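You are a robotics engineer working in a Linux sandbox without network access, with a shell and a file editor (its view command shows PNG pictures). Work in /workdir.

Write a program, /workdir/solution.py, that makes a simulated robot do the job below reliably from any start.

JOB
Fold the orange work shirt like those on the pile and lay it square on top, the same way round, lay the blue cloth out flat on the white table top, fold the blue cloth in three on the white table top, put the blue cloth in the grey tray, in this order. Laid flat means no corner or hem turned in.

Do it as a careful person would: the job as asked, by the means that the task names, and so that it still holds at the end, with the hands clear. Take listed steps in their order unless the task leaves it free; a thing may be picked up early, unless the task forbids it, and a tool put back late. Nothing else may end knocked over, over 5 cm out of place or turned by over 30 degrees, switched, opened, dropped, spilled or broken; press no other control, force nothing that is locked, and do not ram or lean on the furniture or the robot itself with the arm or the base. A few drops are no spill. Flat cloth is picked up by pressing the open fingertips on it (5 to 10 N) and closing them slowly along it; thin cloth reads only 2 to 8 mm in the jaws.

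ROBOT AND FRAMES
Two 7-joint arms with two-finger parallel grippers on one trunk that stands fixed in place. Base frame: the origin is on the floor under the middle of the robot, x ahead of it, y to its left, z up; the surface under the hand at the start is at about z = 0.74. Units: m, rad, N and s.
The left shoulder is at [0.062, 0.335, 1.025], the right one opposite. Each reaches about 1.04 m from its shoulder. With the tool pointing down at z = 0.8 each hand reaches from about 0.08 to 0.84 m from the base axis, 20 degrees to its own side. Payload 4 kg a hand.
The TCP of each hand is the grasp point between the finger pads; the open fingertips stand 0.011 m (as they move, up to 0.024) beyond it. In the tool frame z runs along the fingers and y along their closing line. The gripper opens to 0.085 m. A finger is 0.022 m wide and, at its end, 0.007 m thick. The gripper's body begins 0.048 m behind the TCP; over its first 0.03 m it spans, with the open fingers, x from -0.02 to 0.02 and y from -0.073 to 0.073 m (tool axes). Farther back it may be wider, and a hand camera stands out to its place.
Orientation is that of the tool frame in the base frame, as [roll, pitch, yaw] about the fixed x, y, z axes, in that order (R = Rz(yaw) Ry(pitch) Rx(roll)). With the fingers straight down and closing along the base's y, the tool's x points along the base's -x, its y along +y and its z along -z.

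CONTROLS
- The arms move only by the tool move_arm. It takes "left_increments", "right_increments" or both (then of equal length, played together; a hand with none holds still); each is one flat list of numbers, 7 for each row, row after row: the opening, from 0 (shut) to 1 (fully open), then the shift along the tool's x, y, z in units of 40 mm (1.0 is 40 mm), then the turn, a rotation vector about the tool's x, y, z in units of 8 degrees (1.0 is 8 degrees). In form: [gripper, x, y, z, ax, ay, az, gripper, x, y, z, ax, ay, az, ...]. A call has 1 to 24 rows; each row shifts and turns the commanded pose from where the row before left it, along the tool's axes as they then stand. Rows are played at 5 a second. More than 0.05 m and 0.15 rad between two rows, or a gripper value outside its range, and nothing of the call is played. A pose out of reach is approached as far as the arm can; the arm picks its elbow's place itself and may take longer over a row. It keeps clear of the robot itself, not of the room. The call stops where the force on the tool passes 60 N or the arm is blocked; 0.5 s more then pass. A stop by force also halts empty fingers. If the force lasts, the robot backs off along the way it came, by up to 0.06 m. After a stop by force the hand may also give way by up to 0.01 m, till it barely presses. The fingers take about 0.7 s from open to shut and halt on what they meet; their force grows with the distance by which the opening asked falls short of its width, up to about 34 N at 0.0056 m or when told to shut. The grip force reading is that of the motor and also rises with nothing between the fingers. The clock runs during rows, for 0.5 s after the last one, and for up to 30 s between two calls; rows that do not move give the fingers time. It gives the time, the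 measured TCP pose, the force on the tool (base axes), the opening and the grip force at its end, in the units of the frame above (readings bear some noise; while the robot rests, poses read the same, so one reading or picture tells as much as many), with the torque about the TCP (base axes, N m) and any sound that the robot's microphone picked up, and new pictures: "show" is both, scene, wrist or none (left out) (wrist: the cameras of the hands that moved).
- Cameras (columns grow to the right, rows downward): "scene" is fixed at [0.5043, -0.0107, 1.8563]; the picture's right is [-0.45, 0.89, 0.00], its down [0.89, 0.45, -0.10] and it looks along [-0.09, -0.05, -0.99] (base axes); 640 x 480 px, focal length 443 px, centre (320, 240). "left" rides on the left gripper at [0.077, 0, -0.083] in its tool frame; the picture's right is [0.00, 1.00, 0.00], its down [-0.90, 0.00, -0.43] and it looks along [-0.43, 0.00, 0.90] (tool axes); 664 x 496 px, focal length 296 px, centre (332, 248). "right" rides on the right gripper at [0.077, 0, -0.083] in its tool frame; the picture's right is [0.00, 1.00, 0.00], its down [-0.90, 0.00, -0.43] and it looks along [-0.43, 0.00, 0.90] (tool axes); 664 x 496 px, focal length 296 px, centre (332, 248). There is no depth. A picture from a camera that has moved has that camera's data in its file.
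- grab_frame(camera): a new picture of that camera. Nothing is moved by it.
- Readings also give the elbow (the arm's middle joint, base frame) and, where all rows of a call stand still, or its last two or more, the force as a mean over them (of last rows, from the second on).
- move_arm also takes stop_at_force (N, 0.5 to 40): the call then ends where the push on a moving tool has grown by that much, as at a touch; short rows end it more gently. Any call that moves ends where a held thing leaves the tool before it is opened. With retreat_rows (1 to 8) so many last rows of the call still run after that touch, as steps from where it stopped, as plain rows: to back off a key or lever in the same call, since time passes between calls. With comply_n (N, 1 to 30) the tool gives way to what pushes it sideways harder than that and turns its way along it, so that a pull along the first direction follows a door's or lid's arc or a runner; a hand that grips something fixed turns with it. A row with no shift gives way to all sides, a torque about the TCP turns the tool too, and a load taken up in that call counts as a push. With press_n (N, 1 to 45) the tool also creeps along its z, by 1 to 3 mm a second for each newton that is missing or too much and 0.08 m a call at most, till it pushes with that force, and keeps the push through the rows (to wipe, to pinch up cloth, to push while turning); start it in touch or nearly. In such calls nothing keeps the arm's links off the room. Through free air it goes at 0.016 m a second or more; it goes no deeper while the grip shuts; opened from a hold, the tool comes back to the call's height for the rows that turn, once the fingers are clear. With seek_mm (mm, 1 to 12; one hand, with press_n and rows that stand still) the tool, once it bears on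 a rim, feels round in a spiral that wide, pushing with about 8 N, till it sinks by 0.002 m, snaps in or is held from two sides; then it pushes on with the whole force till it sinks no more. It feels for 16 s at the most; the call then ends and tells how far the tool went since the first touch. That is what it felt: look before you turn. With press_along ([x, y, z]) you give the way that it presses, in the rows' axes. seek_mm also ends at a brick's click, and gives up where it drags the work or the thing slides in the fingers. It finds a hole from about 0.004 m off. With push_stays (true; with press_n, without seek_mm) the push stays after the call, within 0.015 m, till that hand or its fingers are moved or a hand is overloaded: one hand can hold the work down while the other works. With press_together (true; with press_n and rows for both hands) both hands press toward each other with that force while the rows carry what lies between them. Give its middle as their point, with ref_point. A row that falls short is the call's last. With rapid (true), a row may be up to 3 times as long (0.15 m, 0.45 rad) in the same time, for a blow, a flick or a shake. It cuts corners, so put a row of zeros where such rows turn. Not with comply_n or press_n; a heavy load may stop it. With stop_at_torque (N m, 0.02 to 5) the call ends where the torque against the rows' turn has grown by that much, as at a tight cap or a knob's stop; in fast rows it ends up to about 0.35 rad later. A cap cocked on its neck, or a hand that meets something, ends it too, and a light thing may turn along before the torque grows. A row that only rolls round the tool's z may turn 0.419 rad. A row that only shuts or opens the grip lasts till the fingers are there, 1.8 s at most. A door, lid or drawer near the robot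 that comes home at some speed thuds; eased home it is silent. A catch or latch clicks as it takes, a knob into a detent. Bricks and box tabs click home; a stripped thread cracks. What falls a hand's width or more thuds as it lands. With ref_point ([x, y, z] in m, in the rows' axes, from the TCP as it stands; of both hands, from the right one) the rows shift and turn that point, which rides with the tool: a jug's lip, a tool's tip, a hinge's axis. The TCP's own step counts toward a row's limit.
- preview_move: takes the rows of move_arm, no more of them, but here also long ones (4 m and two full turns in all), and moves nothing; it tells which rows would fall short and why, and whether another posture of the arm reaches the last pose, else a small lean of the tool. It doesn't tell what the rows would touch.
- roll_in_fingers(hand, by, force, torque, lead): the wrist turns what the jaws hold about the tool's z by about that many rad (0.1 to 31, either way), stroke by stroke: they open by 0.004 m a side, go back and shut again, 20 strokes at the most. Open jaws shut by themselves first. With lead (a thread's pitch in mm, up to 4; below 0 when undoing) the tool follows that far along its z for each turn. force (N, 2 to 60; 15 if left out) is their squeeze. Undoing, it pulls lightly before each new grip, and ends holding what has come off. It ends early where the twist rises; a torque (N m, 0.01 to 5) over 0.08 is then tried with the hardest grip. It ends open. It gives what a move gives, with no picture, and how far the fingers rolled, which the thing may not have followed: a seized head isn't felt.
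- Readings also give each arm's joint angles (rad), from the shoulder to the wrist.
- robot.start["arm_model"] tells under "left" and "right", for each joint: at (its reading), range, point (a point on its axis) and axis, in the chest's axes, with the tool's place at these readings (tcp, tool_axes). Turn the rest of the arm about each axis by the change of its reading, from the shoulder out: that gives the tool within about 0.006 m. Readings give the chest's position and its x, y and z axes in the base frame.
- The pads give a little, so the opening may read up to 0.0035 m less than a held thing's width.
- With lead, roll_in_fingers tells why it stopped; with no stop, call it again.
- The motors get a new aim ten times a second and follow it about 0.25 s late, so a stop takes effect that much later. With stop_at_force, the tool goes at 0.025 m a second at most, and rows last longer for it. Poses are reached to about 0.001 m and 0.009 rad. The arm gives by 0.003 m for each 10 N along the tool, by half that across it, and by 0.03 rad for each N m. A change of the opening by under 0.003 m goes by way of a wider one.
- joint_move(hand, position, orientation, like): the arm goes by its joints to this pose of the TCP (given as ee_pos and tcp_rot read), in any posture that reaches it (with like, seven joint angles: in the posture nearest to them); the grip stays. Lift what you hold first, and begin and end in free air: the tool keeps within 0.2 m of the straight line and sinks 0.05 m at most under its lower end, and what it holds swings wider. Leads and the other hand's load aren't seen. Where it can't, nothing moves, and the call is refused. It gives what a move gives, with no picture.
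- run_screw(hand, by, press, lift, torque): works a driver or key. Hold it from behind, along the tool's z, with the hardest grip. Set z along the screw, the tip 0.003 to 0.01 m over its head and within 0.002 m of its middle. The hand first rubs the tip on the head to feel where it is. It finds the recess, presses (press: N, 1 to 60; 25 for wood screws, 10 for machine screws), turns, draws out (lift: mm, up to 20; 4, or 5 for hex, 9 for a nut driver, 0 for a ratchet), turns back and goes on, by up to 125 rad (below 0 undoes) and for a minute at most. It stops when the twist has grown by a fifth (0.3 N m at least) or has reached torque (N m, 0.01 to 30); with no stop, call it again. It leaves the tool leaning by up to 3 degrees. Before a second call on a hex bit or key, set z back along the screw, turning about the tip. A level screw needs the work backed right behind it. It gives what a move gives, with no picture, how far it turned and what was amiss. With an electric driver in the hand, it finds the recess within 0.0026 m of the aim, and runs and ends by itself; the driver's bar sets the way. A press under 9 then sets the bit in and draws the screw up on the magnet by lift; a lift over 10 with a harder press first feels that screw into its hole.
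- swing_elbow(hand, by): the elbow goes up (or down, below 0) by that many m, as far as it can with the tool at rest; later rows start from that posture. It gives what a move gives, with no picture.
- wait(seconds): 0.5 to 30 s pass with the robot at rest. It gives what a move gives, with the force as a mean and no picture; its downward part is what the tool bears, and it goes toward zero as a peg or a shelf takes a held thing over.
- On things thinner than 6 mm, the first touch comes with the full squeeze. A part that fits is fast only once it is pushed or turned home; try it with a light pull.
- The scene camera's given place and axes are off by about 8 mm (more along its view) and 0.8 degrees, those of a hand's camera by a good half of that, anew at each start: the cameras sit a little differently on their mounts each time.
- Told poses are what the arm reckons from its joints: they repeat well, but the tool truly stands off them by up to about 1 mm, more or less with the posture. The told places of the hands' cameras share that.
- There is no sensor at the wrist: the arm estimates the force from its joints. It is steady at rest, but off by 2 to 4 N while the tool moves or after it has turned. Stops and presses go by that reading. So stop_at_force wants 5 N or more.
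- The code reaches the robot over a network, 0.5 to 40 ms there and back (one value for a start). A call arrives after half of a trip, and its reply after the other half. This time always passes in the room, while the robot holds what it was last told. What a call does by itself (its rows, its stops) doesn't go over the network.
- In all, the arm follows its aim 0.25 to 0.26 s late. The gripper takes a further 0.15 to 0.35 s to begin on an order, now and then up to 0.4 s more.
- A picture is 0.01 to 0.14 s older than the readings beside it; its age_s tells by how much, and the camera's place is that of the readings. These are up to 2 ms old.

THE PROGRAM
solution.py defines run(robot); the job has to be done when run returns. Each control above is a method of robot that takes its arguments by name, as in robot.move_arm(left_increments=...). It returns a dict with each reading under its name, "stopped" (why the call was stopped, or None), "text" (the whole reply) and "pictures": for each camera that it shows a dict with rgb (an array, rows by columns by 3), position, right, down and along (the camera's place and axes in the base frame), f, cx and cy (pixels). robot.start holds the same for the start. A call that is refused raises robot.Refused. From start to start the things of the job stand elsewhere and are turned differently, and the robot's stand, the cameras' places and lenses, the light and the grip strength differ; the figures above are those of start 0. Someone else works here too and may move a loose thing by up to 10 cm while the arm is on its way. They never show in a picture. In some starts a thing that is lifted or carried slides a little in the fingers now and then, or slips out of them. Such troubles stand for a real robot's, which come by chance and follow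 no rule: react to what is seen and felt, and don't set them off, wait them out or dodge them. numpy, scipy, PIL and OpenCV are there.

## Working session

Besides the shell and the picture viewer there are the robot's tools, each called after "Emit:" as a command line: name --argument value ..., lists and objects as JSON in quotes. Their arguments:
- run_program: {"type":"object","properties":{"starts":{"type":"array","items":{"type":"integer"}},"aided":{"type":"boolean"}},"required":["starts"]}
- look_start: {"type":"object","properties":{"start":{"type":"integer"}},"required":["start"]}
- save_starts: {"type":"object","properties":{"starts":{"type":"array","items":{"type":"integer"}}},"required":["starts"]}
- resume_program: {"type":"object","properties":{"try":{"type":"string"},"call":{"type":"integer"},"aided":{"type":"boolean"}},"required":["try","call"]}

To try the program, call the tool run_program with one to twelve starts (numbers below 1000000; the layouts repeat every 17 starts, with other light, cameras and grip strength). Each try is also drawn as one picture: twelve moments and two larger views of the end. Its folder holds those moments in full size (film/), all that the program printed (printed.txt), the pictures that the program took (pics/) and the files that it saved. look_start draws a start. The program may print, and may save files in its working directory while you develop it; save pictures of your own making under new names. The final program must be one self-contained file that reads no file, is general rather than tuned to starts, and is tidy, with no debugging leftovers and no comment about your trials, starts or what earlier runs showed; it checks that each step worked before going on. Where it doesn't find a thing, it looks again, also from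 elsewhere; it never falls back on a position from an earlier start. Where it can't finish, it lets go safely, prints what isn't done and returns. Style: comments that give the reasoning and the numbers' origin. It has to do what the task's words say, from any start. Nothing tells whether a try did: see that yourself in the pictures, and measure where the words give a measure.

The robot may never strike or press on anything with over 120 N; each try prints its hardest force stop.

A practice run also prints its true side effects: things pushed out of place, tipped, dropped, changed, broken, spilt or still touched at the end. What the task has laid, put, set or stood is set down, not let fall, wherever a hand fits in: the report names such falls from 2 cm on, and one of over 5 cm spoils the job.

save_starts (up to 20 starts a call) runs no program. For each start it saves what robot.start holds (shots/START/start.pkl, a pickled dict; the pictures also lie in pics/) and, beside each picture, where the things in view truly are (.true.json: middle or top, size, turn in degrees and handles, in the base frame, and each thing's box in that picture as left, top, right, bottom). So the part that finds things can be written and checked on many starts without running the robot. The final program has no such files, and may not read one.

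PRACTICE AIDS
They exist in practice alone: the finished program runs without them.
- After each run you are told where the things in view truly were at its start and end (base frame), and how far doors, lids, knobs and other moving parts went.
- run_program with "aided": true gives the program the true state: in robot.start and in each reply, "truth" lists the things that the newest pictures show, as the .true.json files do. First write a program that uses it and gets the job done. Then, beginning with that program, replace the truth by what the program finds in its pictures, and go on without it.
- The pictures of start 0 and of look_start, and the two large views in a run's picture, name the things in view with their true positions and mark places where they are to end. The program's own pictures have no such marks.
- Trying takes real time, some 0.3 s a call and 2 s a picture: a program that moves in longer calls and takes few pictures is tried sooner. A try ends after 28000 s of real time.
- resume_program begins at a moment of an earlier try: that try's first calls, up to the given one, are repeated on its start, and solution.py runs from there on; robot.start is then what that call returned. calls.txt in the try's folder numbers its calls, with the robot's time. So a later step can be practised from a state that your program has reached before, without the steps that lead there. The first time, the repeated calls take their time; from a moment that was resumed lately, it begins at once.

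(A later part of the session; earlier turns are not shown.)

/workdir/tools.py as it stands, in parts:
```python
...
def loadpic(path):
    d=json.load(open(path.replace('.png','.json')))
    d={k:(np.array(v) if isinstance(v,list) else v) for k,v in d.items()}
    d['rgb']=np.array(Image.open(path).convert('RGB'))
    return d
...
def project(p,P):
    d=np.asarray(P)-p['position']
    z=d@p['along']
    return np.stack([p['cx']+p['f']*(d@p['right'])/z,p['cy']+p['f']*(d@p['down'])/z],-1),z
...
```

View /workdir/tmp/m.jpg

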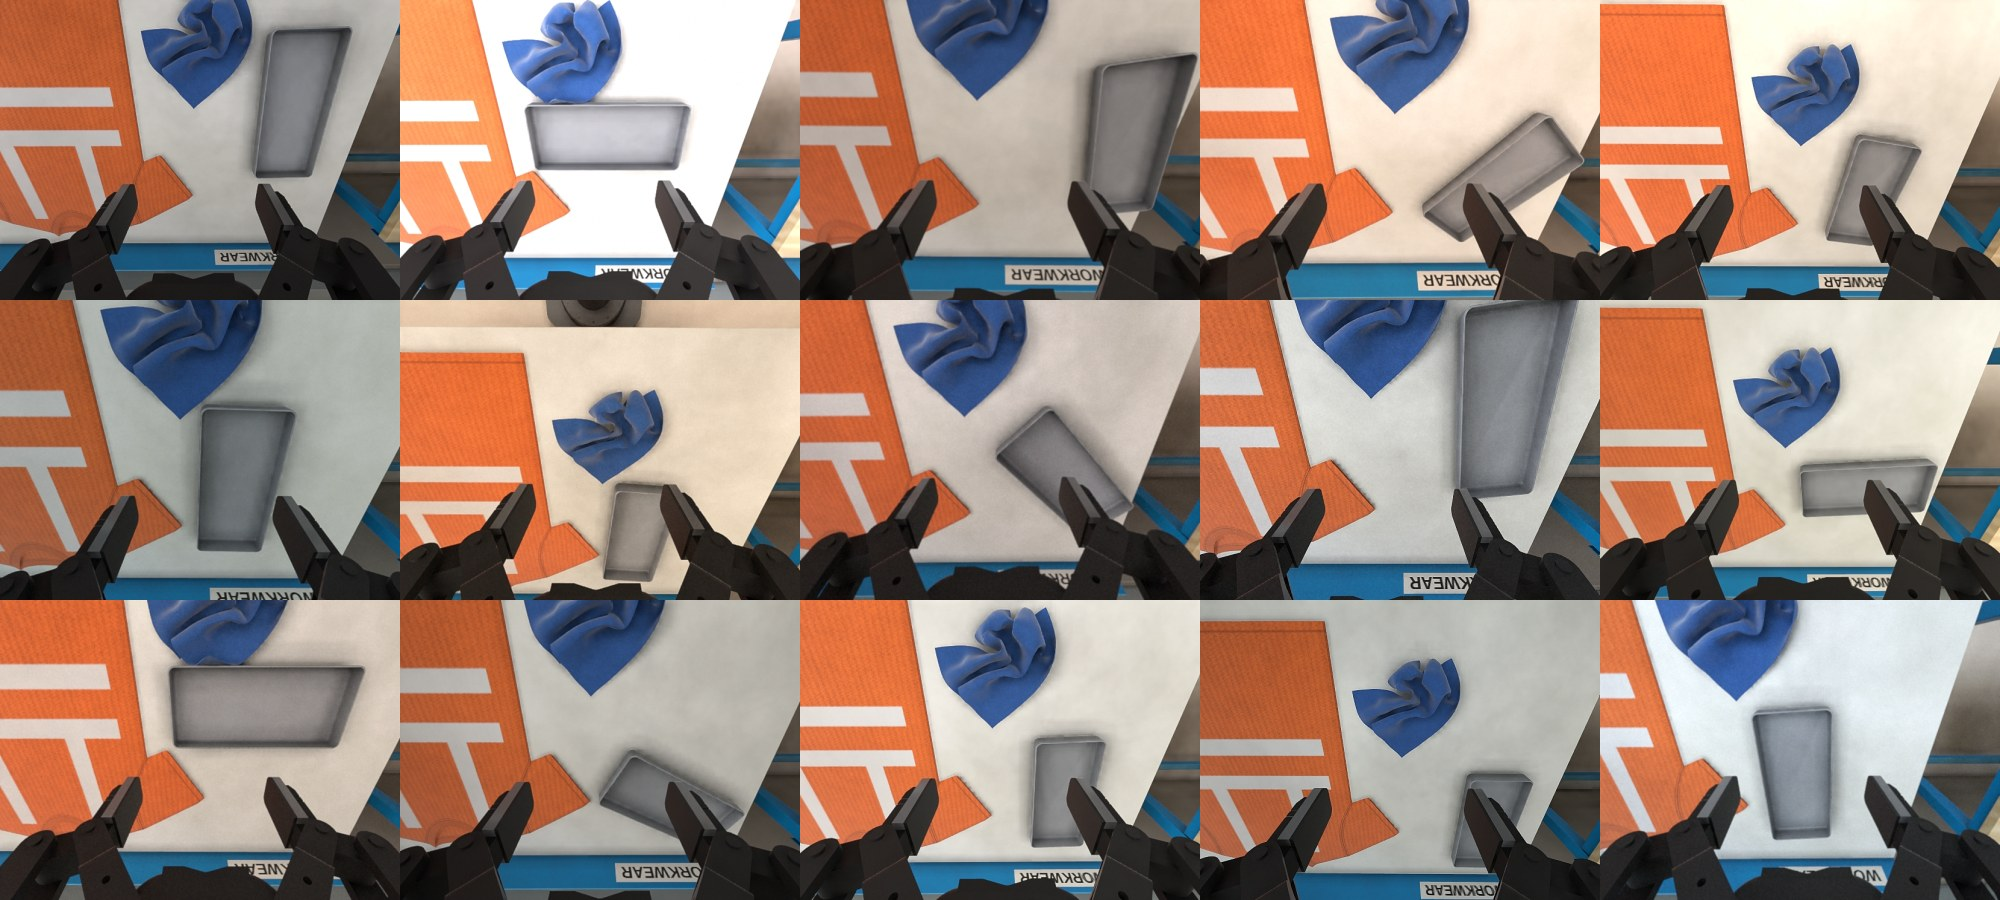

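```bash
cd /workdir && cat > src/m1_arms.py <<'EOF'
"""Fold the work shirt onto its pile, then spread the blue cloth, fold it in three and put it in the tray.

Cloth only folds neatly when it is held at two points, and a folded shirt falls open when it is
carried. The pile, though, stands where only the right hand reaches. So the pile is slid in front
of the robot, the shirt is folded on top of it with both hands, and the pile is slid back.

All places come from the hand cameras, whose pictures are laid out on level planes. Lengths are in
m and angles in rad, in the base frame.
"""
import cv2
import numpy as np
from scipy import ndimage
from scipy.spatial.transform import Rotation

LEFT, RIGHT = 'left', 'right'
X, Y, Z = np.eye(3)
QUARTER = np.pi / 2
TABLE = 0.74                    # height of the table top, from the task


class Trouble(Exception):
    """A step went wrong; the message says how."""


# ---------------------------------------------------------------- geometry

def unit(v):
    return v / (np.linalg.norm(v) + 1e-12)


def heading(angle):
    return np.array([np.cos(angle), np.sin(angle), 0.0])


def bearing(v):
    return float(np.arctan2(v[1], v[0]))


def wrap(angle, period=2 * np.pi):
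    return (angle + period / 2) % period - period / 2


def turn(axis, angle):
    return Rotation.from_rotvec(axis * angle).as_matrix()


def point(xy, height=0.0):
    """The point so high above the table at xy."""
    return np.array([xy[0], xy[1], TABLE + height])


class Place:
    """An origin on the table with a direction: `along` runs that way and `across` to its left."""

    def __init__(self, origin, yaw):
        self.origin, self.yaw = point(origin), yaw
        self.along, self.across = heading(yaw), heading(yaw + QUARTER)

    def at(self, along, across=0.0, height=0.0):
        return self.origin + along * self.along + across * self.across + height * Z

    def local(self, points):
        return (np.asarray(points)[..., :2] - self.origin[:2]) @ np.array([self.along[:2], self.across[:2]]).T


# ---------------------------------------------------------------- arms

# From the arm model: the wrist lies 0.31 behind the TCP and can be 0.245 to 0.735 from the shoulder.
SHOULDER = {LEFT: np.array([0.06, 0.33, 1.025]), RIGHT: np.array([0.06, -0.33, 1.025])}
SPAN = (0.28, 0.715)
TIP = 0.023                     # shut fingertips beyond the TCP; all targets below are for this point
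WRIST = 0.31 + TIP
JAW = 0.085
CAMERA = np.array([0.077, 0.0, -0.083 - TIP])   # hand camera, from the fingertips, in tool axes
CAMERA_TILT = 0.445             # between its view and the fingers
ELBOW_UP = [0, 0.5, 0, 1.3, 0, 1.2, 0]          # a posture with the wrist roll in mid-range
PRESS = 7                       # N, the middle of what the task gives for picking up cloth
EMPTY = 0.0008                  # shut jaws read 0; two thicknesses of cloth read about 0.002


def tool(yaw=0.0, ahead=0.0, left=0.0):
    """Fingers down with the camera on the side `yaw`, then tipped to point ahead and to the left."""
    return turn(X, left) @ turn(-Y, ahead) @ turn(Z, yaw) @ np.diag([1.0, -1.0, -1.0])


def within_reach(hand, tip, rot, level=False):
    """Lean the tool as little as the arm's reach needs; with `level`, both fingertips stay equally high."""
    axes = [rot[:, 1]] if level else []
    for axis in axes + [unit(np.cross(Z, tip - SHOULDER[hand]))]:
        for lean in np.arange(0, 0.95 if axes and axis is axes[0] else 1.5, 0.02):
            for sign in (1, -1):
                leant = turn(axis, sign * lean) @ rot
                if SPAN[0] <= np.linalg.norm(tip - WRIST * leant[:, 2] - SHOULDER[hand]) <= SPAN[1]:
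                    return leant
    return rot


def pose(hand, tip, rot, grip=None):
    return tip, within_reach(hand, tip, rot), grip


def easy_yaw(hand, yaw, *moments):
    """Of the two ways round for a grip, the one that keeps the wrist roll farthest from its stops.

    The roll is in mid-range when the camera faces away from the shoulder. Each moment is a place
    and the turn that the hand will have made there.
    """
    return min((yaw, yaw + np.pi), key=lambda y: max(
        abs(wrap(y + by - bearing(tip - SHOULDER[hand]))) for tip, by in moments))


def other(hand):
    return LEFT if hand == RIGHT else RIGHT


class Arms:
    """Moves the two hands through way points (fingertip place, tool axes, opening; None keeps it)."""

    def __init__(self, robot):
        self.robot = robot
        self.now = dict(robot.start)
        self.grip = {hand: min(1.0, self.gap(hand) / JAW) for hand in SHOULDER}

    def rot(self, hand):
        return Rotation.from_euler('xyz', self.now[hand + '_tcp_rot']).as_matrix()

    def tip(self, hand):
        return np.array(self.now[hand + '_ee_pos']) + TIP * self.rot(hand)[:, 2]

    def gap(self, hand):
        return self.now[hand + '_opening']

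    def rows(self, hand, poses):
        """The poses as increments in the tool's axes, each held under the limit for a row."""
        rot = self.rot(hand)
        tcp = self.tip(hand) - TIP * rot[:, 2]
        rows = []
        for tip, goal, grip in poses:
            shift = rot.T @ (tip - TIP * goal[:, 2] - tcp)
            twist = Rotation.from_matrix(rot.T @ goal).as_rotvec()
            shift *= min(1.0, 0.0495 / (np.linalg.norm(shift) + 1e-9))
            twist *= min(1.0, 0.148 / (np.linalg.norm(twist) + 1e-9))
            rows += [np.clip(grip, 0, 1), *shift / 0.04, *twist / np.radians(8)]
            tcp, rot = tcp + rot @ shift, rot @ turn(twist, 1.0)
        return [float(value) for value in rows]

    def play(self, paths, **options):
        """Play one pose a row, in calls of 24 rows at most. Returns why it stopped, or None."""
        count = len(next(iter(paths.values())))
        cuts = np.linspace(0, count, -(-count // 24) + 1).astype(int)
        for first, last in zip(cuts, cuts[1:]):
            rows = {hand + '_increments': self.rows(hand, path[first:last]) for hand, path in paths.items()}
            reply = self.robot.move_arm(**rows, **options)
            self.now.update(reply)
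            self.grip.update({hand: path[last - 1][2] for hand, path in paths.items()})
            if reply['stopped']:
                return reply['stopped']
            miss = max(np.linalg.norm(self.tip(hand) - path[last - 1][0]) for hand, path in paths.items())
            if miss > 0.015 and 'out of reach' in reply['text']:
                return 'a hand could not reach its place'
        return None

    def attempt(self, ways, step=0.045, **options):
        """Take each hand along its way points; the legs of the two hands last equally long."""
        start = {hand: (self.tip(hand), self.rot(hand), self.grip[hand]) for hand in ways}
        paths = {hand: [] for hand in ways}
        for leg in range(max(map(len, ways.values()))):
            end = {hand: tuple(old if new is None else new
                               for old, new in zip(start[hand], way[min(leg, len(way) - 1)]))
                   for hand, way in ways.items()}
            twist = {hand: Rotation.from_matrix(start[hand][1].T @ end[hand][1]).as_rotvec() for hand in ways}
            count = int(np.ceil(max(max(np.linalg.norm(end[hand][0] - start[hand][0]) / step,
                                        np.linalg.norm(twist[hand]) / 0.14, 1) for hand in ways) - 0.01))
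            for hand in ways:
                (tip, rot, grip), (to_tip, _, to_grip) = start[hand], end[hand]
                paths[hand] += [(tip + s * (to_tip - tip), rot @ turn(twist[hand], s), grip + s * (to_grip - grip))
                                for s in np.arange(1, count + 1) / count]
            start = end
        return self.play(paths, **options)

    def move(self, ways, step=0.045):
        why = self.attempt(ways, step)
        if why:
            raise Trouble(why)

    def raised(self, hand, height=0.14):
        """The way point straight above the hand, clear of everything on the table."""
        tip = self.tip(hand)
        return pose(hand, point(tip, max(height, tip[2] - TABLE)), self.rot(hand))

    def aside(self, hand):
        """A way point on the hand's own side, out of the other arm's way."""
        side = 1 if hand == LEFT else -1
        return point((0.45, side * 0.42), 0.22), tool(), None

    def unwind(self, hand, tip, rot):
        """Go to a pose by the joints, to start from a known posture."""
        tcp = tip - TIP * rot[:, 2]
        self.now.update(self.robot.joint_move(
            hand=hand, position=[float(v) for v in tcp],
            orientation=[float(v) for v in Rotation.from_matrix(rot).as_euler('xyz')], like=ELBOW_UP))

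    def picture(self, hand):
        return self.robot.grab_frame(camera=hand)['pictures'][hand]

    def look(self, hand, xy, height=0.48):
        """A picture from straight above xy, with the fingers open and the other hand aside."""
        rot = tool(0, CAMERA_TILT)
        goal = pose(hand, point(xy, height) - rot @ CAMERA, rot, 1.0)
        ways = {hand: [self.raised(hand), goal, goal]}
        spare = other(hand)
        if np.linalg.norm((self.tip(spare) - goal[0])[:2]) < 0.5:
            ways[spare] = [self.raised(spare), self.aside(spare)]
            if abs(self.tip(LEFT)[1] - self.tip(RIGHT)[1]) < 0.2:
                # One hand stands behind the other, so the spare one has to leave first.
                out = self.raised(spare)[0] + 0.2 * Y * np.sign(SHOULDER[spare][1])
                ways[spare].insert(1, pose(spare, out, self.rot(spare)))
                ways[hand].insert(1, ways[hand][0])
        self.move(ways)
        return self.picture(hand)

    def pinch(self, spots, opening, lead=None):
        """Press the open fingertips on the cloth at each (place, tool axes) and shut them along it.

        The hand `lead` takes its place first, for spots where one arm lies across the other.
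        """
        ways = {}
        for hand, (tip, rot) in spots.items():
            # A leaning finger is 0.022 wide and the fingers are apart, so a corner of one touches first.
            lowest = 0.011 * abs(rot[2, 0]) + JAW / 2 * opening * abs(rot[2, 1])
            above = pose(hand, tip + 0.08 * Z, rot, opening)
            ways[hand] = [self.raised(hand, 0.1), above, (tip + (lowest + 0.004) * Z, rot, opening)]
            if lead:
                beside = pose(hand, tip + 0.1 * Z + 0.2 * Y * np.sign(SHOULDER[hand][1]), rot, opening)
                ways[hand].insert(1, above if hand == lead else beside)
        self.move(ways)
        for hand in spots:
            self.shut(hand, opening)

    def shut(self, hand, opening):
        tip, rot = self.tip(hand), self.rot(hand)
        grips = [opening] * 3 + list(np.linspace(opening, 0, 6)[1:])
        self.play({hand: [(tip, rot, grip) for grip in grips]},
                  press_n=PRESS, press_along=[float(v) for v in rot.T @ -Z])

    def release(self, hands, opening=0.4):
        self.move({hand: [(None, None, opening)] * 2 for hand in hands})

    def holds(self, hands):
        return all(self.gap(hand) > EMPTY for hand in hands)


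EOF
cat > src/m2_eyes.py <<'EOF'
# ---------------------------------------------------------------- seeing

CELL = 0.0015                   # about one pixel of a hand camera 0.45 above the table
CORNER = np.array([0.1, -1.2])  # the map covers all that the hands can reach
MAP_SHAPE = (700, 1300)


def cells_to_xy(cells):
    return CORNER + CELL * np.asarray(cells, float)


def disc(radius):
    size = 2 * int(round(radius / CELL)) + 1
    return cv2.getStructuringElement(cv2.MORPH_ELLIPSE, (size, size))


def patches(mask, least):
    """The connected parts of a mask with at least that area, largest first."""
    labels, _ = ndimage.label(mask)
    areas = np.bincount(labels.ravel())[1:] * CELL ** 2
    return [labels == k + 1 for k in np.argsort(-areas) if areas[k] >= least]


def spread_of(mask):
    """The places of a mask's cells."""
    return cells_to_xy(np.argwhere(mask))


class View:
    """A hand camera's picture laid out on the level plane `height` above the table."""

    def __init__(self, picture, height=0.002):
        rgb = cv2.GaussianBlur(picture['rgb'].astype(np.float32), (0, 0), 0.7)
        # The table is the commonest bright, pale thing in any picture: it gives the light's colour.
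        value = rgb.mean(2)
        pale = np.ptp(rgb, axis=2) < 0.25 * value
        bright = pale & (value >= np.percentile(value[pale] if pale.any() else value, 60))
        rgb /= np.median(rgb[bright], axis=0) if bright.any() else 200.0

        rows, columns = np.ogrid[:MAP_SHAPE[0], :MAP_SHAPE[1]]
        offset = point(CORNER, height) - np.asarray(picture['position'])
        right, down, depth = ((offset @ axis + CELL * (rows * axis[0] + columns * axis[1])).astype(np.float32)
                              for axis in (np.asarray(picture[key]) for key in ('right', 'down', 'along')))
        right, down = right / np.maximum(depth, 0.01), down / np.maximum(depth, 0.01)
        u, v = picture['cx'] + picture['f'] * right - 0.5, picture['cy'] + picture['f'] * down - 0.5
        self.rgb = cv2.remap(rgb, u.astype(np.float32), v.astype(np.float32), cv2.INTER_LINEAR)
        self.value = self.rgb.mean(2)
        # The gripper is the only black thing in the lower part of its own camera's picture.
        gripper = cv2.dilate(((down > 0.15) & (self.rgb.max(2) < 0.3)).astype(np.uint8), disc(0.005)) > 0
        inside = (u > 1) & (u < rgb.shape[1] - 2) & (v > 1) & (v < rgb.shape[0] - 2) & (depth > 0.05)
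        self.seen = inside & ~gripper

        # Red less blue, over the sum, is about 0.4 on the shirt, -0.3 on the cloth and under 0.1 on
        # table, tray and floor. The blue of the furniture is greener: its green lies nearer its blue.
        red, green, blue = np.moveaxis(self.rgb, 2, 0)
        warmth = (red - blue) / (3 * self.value + 0.05)
        self.orange = inside & (warmth > 0.2) & (red > 1.25 * green)
        self.blue = inside & (warmth < -0.11) & (green - red < 0.56 * (blue - red))
        self.pale = self.seen & (np.abs(warmth) < 0.08)

    def sample(self, mask, place, along, across):
        """A mask on a grid in a place's own axes."""
        a, b = np.meshgrid(along, across, indexing='ij')
        xy = place.origin[:2] + a[..., None] * place.along[:2] + b[..., None] * place.across[:2]
        return ndimage.map_coordinates(mask, np.moveaxis((xy - CORNER) / CELL, 2, 0), order=0)


def steady_line(s, t):
    """Slope and offset of t over s, unmoved by a minority of stray points."""
    half = len(s) // 2
    slope = np.median((t[-half:] - t[:half]) / (s[-half:] - s[:half]))
    return slope, np.median(t - slope * s)


# Both the loose shirt and those on the pile show an orange chest panel, 0.145 wide, between two
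# white braces and above a white band. The middle of its lower edge is their landmark.
PANEL_WIDTH = 0.145


def find_panel(view, guess):
    """The chest panel near the guessed landmark, as a Place that points to the collar; or None."""
    along, across = np.arange(-0.15, 0.3, CELL), np.arange(-0.22, 0.22, CELL)
    for _ in range(2):
        orange = view.sample(view.orange, guess, along, across)
        pale = view.sample(view.pale, guess, along, across)
        middles = []
        for row, s in enumerate(along):
            edges = np.flatnonzero(np.diff(np.r_[0, orange[row], 0]))
            for first, last in zip(edges[::2], edges[1::2]):
                framed = 8 <= first and last < len(across) - 8 and pale[row, first - 8] and pale[row, last + 7]
                if framed and abs((last - first) * CELL - PANEL_WIDTH) < 0.025:
                    middles.append((s, (across[first] + across[last - 1]) / 2))
        if len(middles) * CELL < 0.08:
            return None
        s, t = np.array(middles).T
        slope, offset = steady_line(s, t)
        s = s[np.abs(t - slope * s - offset) < 0.01]
        if len(s) * CELL < 0.08:
            return None
        # From well inside the panel, go down the shirt to where the band begins.
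        inside = np.searchsorted(along, np.percentile(s, 25))
        columns = np.abs(across - offset - slope * along[inside]) < 0.05
        lower = along[inside] - CELL * np.median(np.argmin(orange[inside::-1, columns], axis=0))
        guess = Place(guess.at(lower, offset + slope * lower), guess.yaw + np.arctan(slope))
    return guess


def outline_of(mask):
    """A patch's outline as points 1 mm apart, anticlockwise seen from above."""
    contours, _ = cv2.findContours(mask.astype(np.uint8), cv2.RETR_EXTERNAL, cv2.CHAIN_APPROX_NONE)
    line = cells_to_xy(max(contours, key=len)[:, 0, ::-1])
    line = ndimage.gaussian_filter1d(line, 1.2, axis=0, mode='wrap')
    if cv2.contourArea(line.astype(np.float32), oriented=True) < 0:
        line = line[::-1]
    line = np.vstack([line, line[:1]])
    length = np.r_[0, np.cumsum(np.linalg.norm(np.diff(line, axis=0), axis=1))]
    steps = np.arange(0, length[-1], 0.001)
    return np.column_stack([np.interp(steps, length, line[:, k]) for k in (0, 1)])


class Corner:
    """A point where an outline turns outward, with the directions of the edges after and before it."""

    def __init__(self, outline, index):
        self.index = index
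        fits = []
        for side in (1, -1):
            run = outline[(index + side * np.arange(6, 32)) % len(outline)]
            middle = run.mean(0)
            _, spreads, axes = np.linalg.svd(run - middle)
            fits.append((middle, axes[0] * np.sign(axes[0] @ (run[-1] - run[0])), spreads[1] / np.sqrt(len(run))))
        (p, after, bow_after), (q, before, bow_before) = fits
        self.after, self.before = np.r_[after, 0], np.r_[before, 0]
        self.angle = np.arccos(np.clip(after @ before, -1, 1))
        meet = p + after * np.linalg.lstsq(np.column_stack([after, -before]), q - p, rcond=None)[0][0]
        blunt = np.linalg.norm(meet - outline[index])
        self.tip = point(meet if blunt < 0.006 else outline[index])
        # A cut corner is square and sharp with straight edges; a fold's is none of these. Under 2 is a sure one.
        self.doubt = abs(self.angle - QUARTER) / 0.25 + blunt / 0.003 + (bow_after + bow_before) / 0.002


def find_corners(outline):
    ahead, behind = np.roll(outline, -20, axis=0) - outline, np.roll(outline, 20, axis=0) - outline
    opening = np.arctan2(ahead[:, 0] * behind[:, 1] - ahead[:, 1] * behind[:, 0], (ahead * behind).sum(1)) % (2 * np.pi)
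    sharpest = (opening == ndimage.minimum_filter1d(opening, 41, mode='wrap')) & (opening < 2.3)
    return [Corner(outline, index) for index in np.flatnonzero(sharpest)]


def find_cloth(view):
    """The blue cloth's patch: the largest one of its colour that lies mostly on white; or None."""
    blue = cv2.morphologyEx(view.blue.astype(np.uint8), cv2.MORPH_CLOSE, disc(0.003))
    for patch in patches(cv2.morphologyEx(blue, cv2.MORPH_OPEN, disc(0.002)), 0.004):
        patch = ndimage.binary_fill_holes(patch)
        ring = (cv2.dilate(patch.astype(np.uint8), disc(0.02)) > 0) & ~patch & view.seen
        if ring.any() and np.mean(view.pale[ring] & (view.value[ring] > 0.45)) > 0.5:
            return patch
    return None


TRAY_SIZE, TRAY_HEIGHT = (0.33, 0.15), 0.035    # outside, measured in the pictures


def find_tray(pictures):
    """The tray's Place (along its length) and how well it shows, about 0.25 in full view.

    It may stand at the very edge of the table, against a grey floor, so its outline is matched as a
    whole: grey just inside the rim, white just outside it.
    """
    shrink = 3
    shades, foreign, count = 0.0, 0.0, 0.0
    for picture in pictures:
        view = View(picture, TRAY_HEIGHT)
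        neutral = view.pale & (view.value > 0.3)
        shades = shades + neutral * (np.clip(view.value, 0.6, 0.95) - 0.78)
        foreign = foreign + (view.seen & ~neutral & ~view.blue)
        count = count + (view.seen & ~view.blue)
    shades, foreign = (cv2.resize((layer / np.maximum(count, 1)).astype(np.float32), None, fx=1 / shrink,
                                  fy=1 / shrink, interpolation=cv2.INTER_AREA) for layer in (shades, foreign))
    grid = np.moveaxis(np.mgrid[-48:49, -48:49], 0, 2) * CELL * shrink

    def match(yaw):
        outside = (np.abs(Place((0, 0), yaw).local(grid)) - np.array(TRAY_SIZE) / 2).max(2)
        white = np.clip(1 - np.abs(outside - 0.008) / 0.01, 0, 1)
        grey = np.clip(1 - np.abs(outside + 0.008) / 0.01, 0, 1)
        floor = (outside < 0) / np.sum(outside < 0)
        score = (cv2.filter2D(shades, -1, white / white.sum() - grey / grey.sum(), borderType=cv2.BORDER_CONSTANT)
                 - 0.3 * cv2.filter2D(foreign, -1, floor, borderType=cv2.BORDER_CONSTANT))
        cell = np.unravel_index(np.argmax(score), score.shape)
        return float(score[cell]), yaw, cell

    _, rough, _ = max(match(yaw) for yaw in np.radians(np.arange(0, 180, 6)))
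    score, yaw, cell = max(match(rough + by) for by in np.radians(np.arange(-4, 5)))
    return Place(cells_to_xy(shrink * np.array(cell) + (shrink - 1) / 2), yaw), score


EOF
cat > t_eyes.py <<'EOF'
import time
from tools import *
exec(open('src/m1_arms.py').read()+open('src/m2_eyes.py').read())
ims=[]
for i in range(17):
    T={}
    for cam in ('scene','left','right'):
        for t in json.load(open(f'shots/{i}/pics/000_{cam}.true.json'))['things']: T[t['name']]=t
    s=start(i); p=s['pictures']['left']; tr=T['wash tray']; sh=T['orange work shirt']; hx=sh['own_corners'][0][0]; cy=sh['neck'][1]
    t0=time.time(); pl,sc=find_tray([p]); t1=time.time()
    v=View(p); m=find_cloth(v)
    cs=sorted(find_corners(outline_of(m)),key=lambda c:c.doubt) if m is not None else []
    print(i,'tray err',np.round(pl.origin[:2]-tr['top'][:2],3),round(np.degrees(wrap(pl.yaw-np.radians(tr['yaw']),np.pi))),round(sc,2),f'{t1-t0:.1f}s',[(np.round(c.tip[:2]-[hx,cy],3).tolist(),round(c.doubt,1)) for c in cs[:4]])
for s,hx in ((0,.278),(15,.328),(2,.228),(13,.228)):
    for tag,h in (('pushed',.039),('half',.047),('left',.05),('right',.055)):
        p=loadpic(f'runs/009_start{s}/{tag}.png'); pl=find_panel(View(p,h),Place((hx+.03,-.17),0))
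        print(s,tag,None if pl is None else (np.round(pl.origin[:2]-[hx,0],3),round(np.degrees(pl.yaw),1)))
EOF
python t_eyes.py
```

```text
0 tray err [ 0.004 -0.01 ] 0 0.19 0.5s [([0.277, 0.384], np.float64(1.0)), ([0.127, 0.282], np.float64(1.3)), ([0.08, 0.486], np.float64(2.3)), ([0.11, 0.357], np.float64(4.4))]
1 tray err [-0.006 -0.003] 0 0.25 0.4s [([0.121, 0.285], np.float64(0.9)), ([0.106, 0.358], np.float64(2.2)), ([0.064, 0.481], np.float64(2.5)), ([0.229, 0.35], np.float64(4.5))]
2 tray err [-0.003 -0.031] -4 0.1 0.4s [([0.267, 0.39], np.float64(0.9)), ([0.118, 0.288], np.float64(1.5)), ([0.117, 0.513], np.float64(2.9))]
3 tray err [-0.023 -0.029] -1 0.13 0.4s [([0.268, 0.383], np.float64(1.1)), ([0.091, 0.502], np.float64(1.3)), ([0.112, 0.278], np.float64(1.5)), ([0.094, 0.356], np.float64(12.8))]
4 tray err [ 0.004 -0.012] -5 0.09 0.4s [([0.275, 0.384], np.float64(0.9)), ([0.122, 0.282], np.float64(1.4)), ([0.067, 0.482], np.float64(2.8)), ([0.105, 0.352], np.float64(3.7))]
5 tray err [0.015 0.006] 0 0.15 0.4s [([0.278, 0.39], np.float64(1.0)), ([0.119, 0.284], np.float64(1.5)), ([0.111, 0.514], np.float64(1.6)), ([0.11, 0.375], np.float64(5.4))]
6 tray err [-0.001 -0.008] 2 0.12 0.4s [([0.272, 0.386], np.float64(1.0)), ([0.12, 0.284], np.float64(1.4)), ([0.066, 0.415], np.float64(2.3)), ([0.098, 0.36], np.float64(2.4))]
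7 tray err [-0.017 -0.011] 0 0.14 0.5s [([0.269, 0.387], np.float64(0.9)), ([0.121, 0.286], np.float64(1.4)), ([0.089, 0.496], np.float64(1.6)), ([0.101, 0.36], np.float64(12.1))]
8 tray err [ 0.006 -0.009] 0 0.15 0.4s [([0.275, 0.379], np.float64(0.7)), ([0.139, 0.277], np.float64(1.5)), ([0.139, 0.498], np.float64(2.7))]
9 tray err [-0.029 -0.009] -1 0.14 0.4s [([0.269, 0.388], np.float64(1.0)), ([0.117, 0.287], np.float64(1.0)), ([0.061, 0.485], np.float64(2.4)), ([0.098, 0.358], np.float64(2.5))]
10 tray err [-0.006  0.003] 0 0.23 0.4s [([0.136, 0.292], np.float64(1.6)), ([0.136, 0.51], np.float64(2.6))]
11 tray err [-0.009 -0.015] 1 0.1 0.4s [([0.27, 0.387], np.float64(0.8)), ([0.126, 0.284], np.float64(1.3)), ([0.126, 0.509], np.float64(2.4))]
12 tray err [-0.003 -0.007] 0 0.12 0.4s [([0.269, 0.388], np.float64(0.9)), ([0.116, 0.285], np.float64(1.0)), ([0.061, 0.486], np.float64(3.8)), ([0.098, 0.36], np.float64(3.9))]
13 tray err [-0.023 -0.016] 0 0.11 0.4s [([0.275, 0.388], np.float64(1.0)), ([0.119, 0.282], np.float64(1.3)), ([0.101, 0.354], np.float64(3.1)), ([0.062, 0.486], np.float64(3.3))]
14 tray err [-0.009 -0.001] -1 0.19 0.5s [([0.27, 0.388], np.float64(0.7)), ([0.121, 0.287], np.float64(1.3)), ([0.123, 0.503], np.float64(3.9))]
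15 tray err [0.002 0.002] 0 0.16 0.4s [([0.119, 0.283], np.float64(1.1)), ([0.061, 0.485], np.float64(2.5)), ([0.1, 0.355], np.float64(3.1)), ([0.063, 0.414], np.float64(3.7))]
16 tray err [-0.005  0.002] 0 0.23 0.4s [([0.27, 0.389], np.float64(0.9)), ([0.13, 0.285], np.float64(1.9)), ([0.13, 0.509], np.float64(2.5))]
0 pushed (array([ 0.008, -0.211]), np.float64(2.6))
0 half (array([-0.022, -0.228]), np.float64(1.4))
0 left (array([-0.024, -0.173]), np.float64(0.7))
0 right (array([-0.018, -0.204]), np.float64(2.9))
15 pushed (array([ 0.003, -0.215]), np.float64(2.5))
15 half (array([-0.033, -0.231]), np.float64(-0.8))
15 left (array([-0.033, -0.174]), np.float64(-1.0))
15 right (array([-0.046, -0.202]), np.float64(-0.8))
2 pushed (array([ 0.015, -0.21 ]), np.float64(2.2))
2 half (array([-0.022, -0.234]), np.float64(0.8))
2 left (array([-0.021, -0.233]), np.float64(0.8))
2 right None
13 pushed (array([ 0.012, -0.219]), np.float64(3.3))
13 half (array([-0.025, -0.226]), np.float64(0.7))
13 left (array([-0.024, -0.226]), np.float64(0.7))
13 right (array([-0.028, -0.247]), np.float64(0.7))
```

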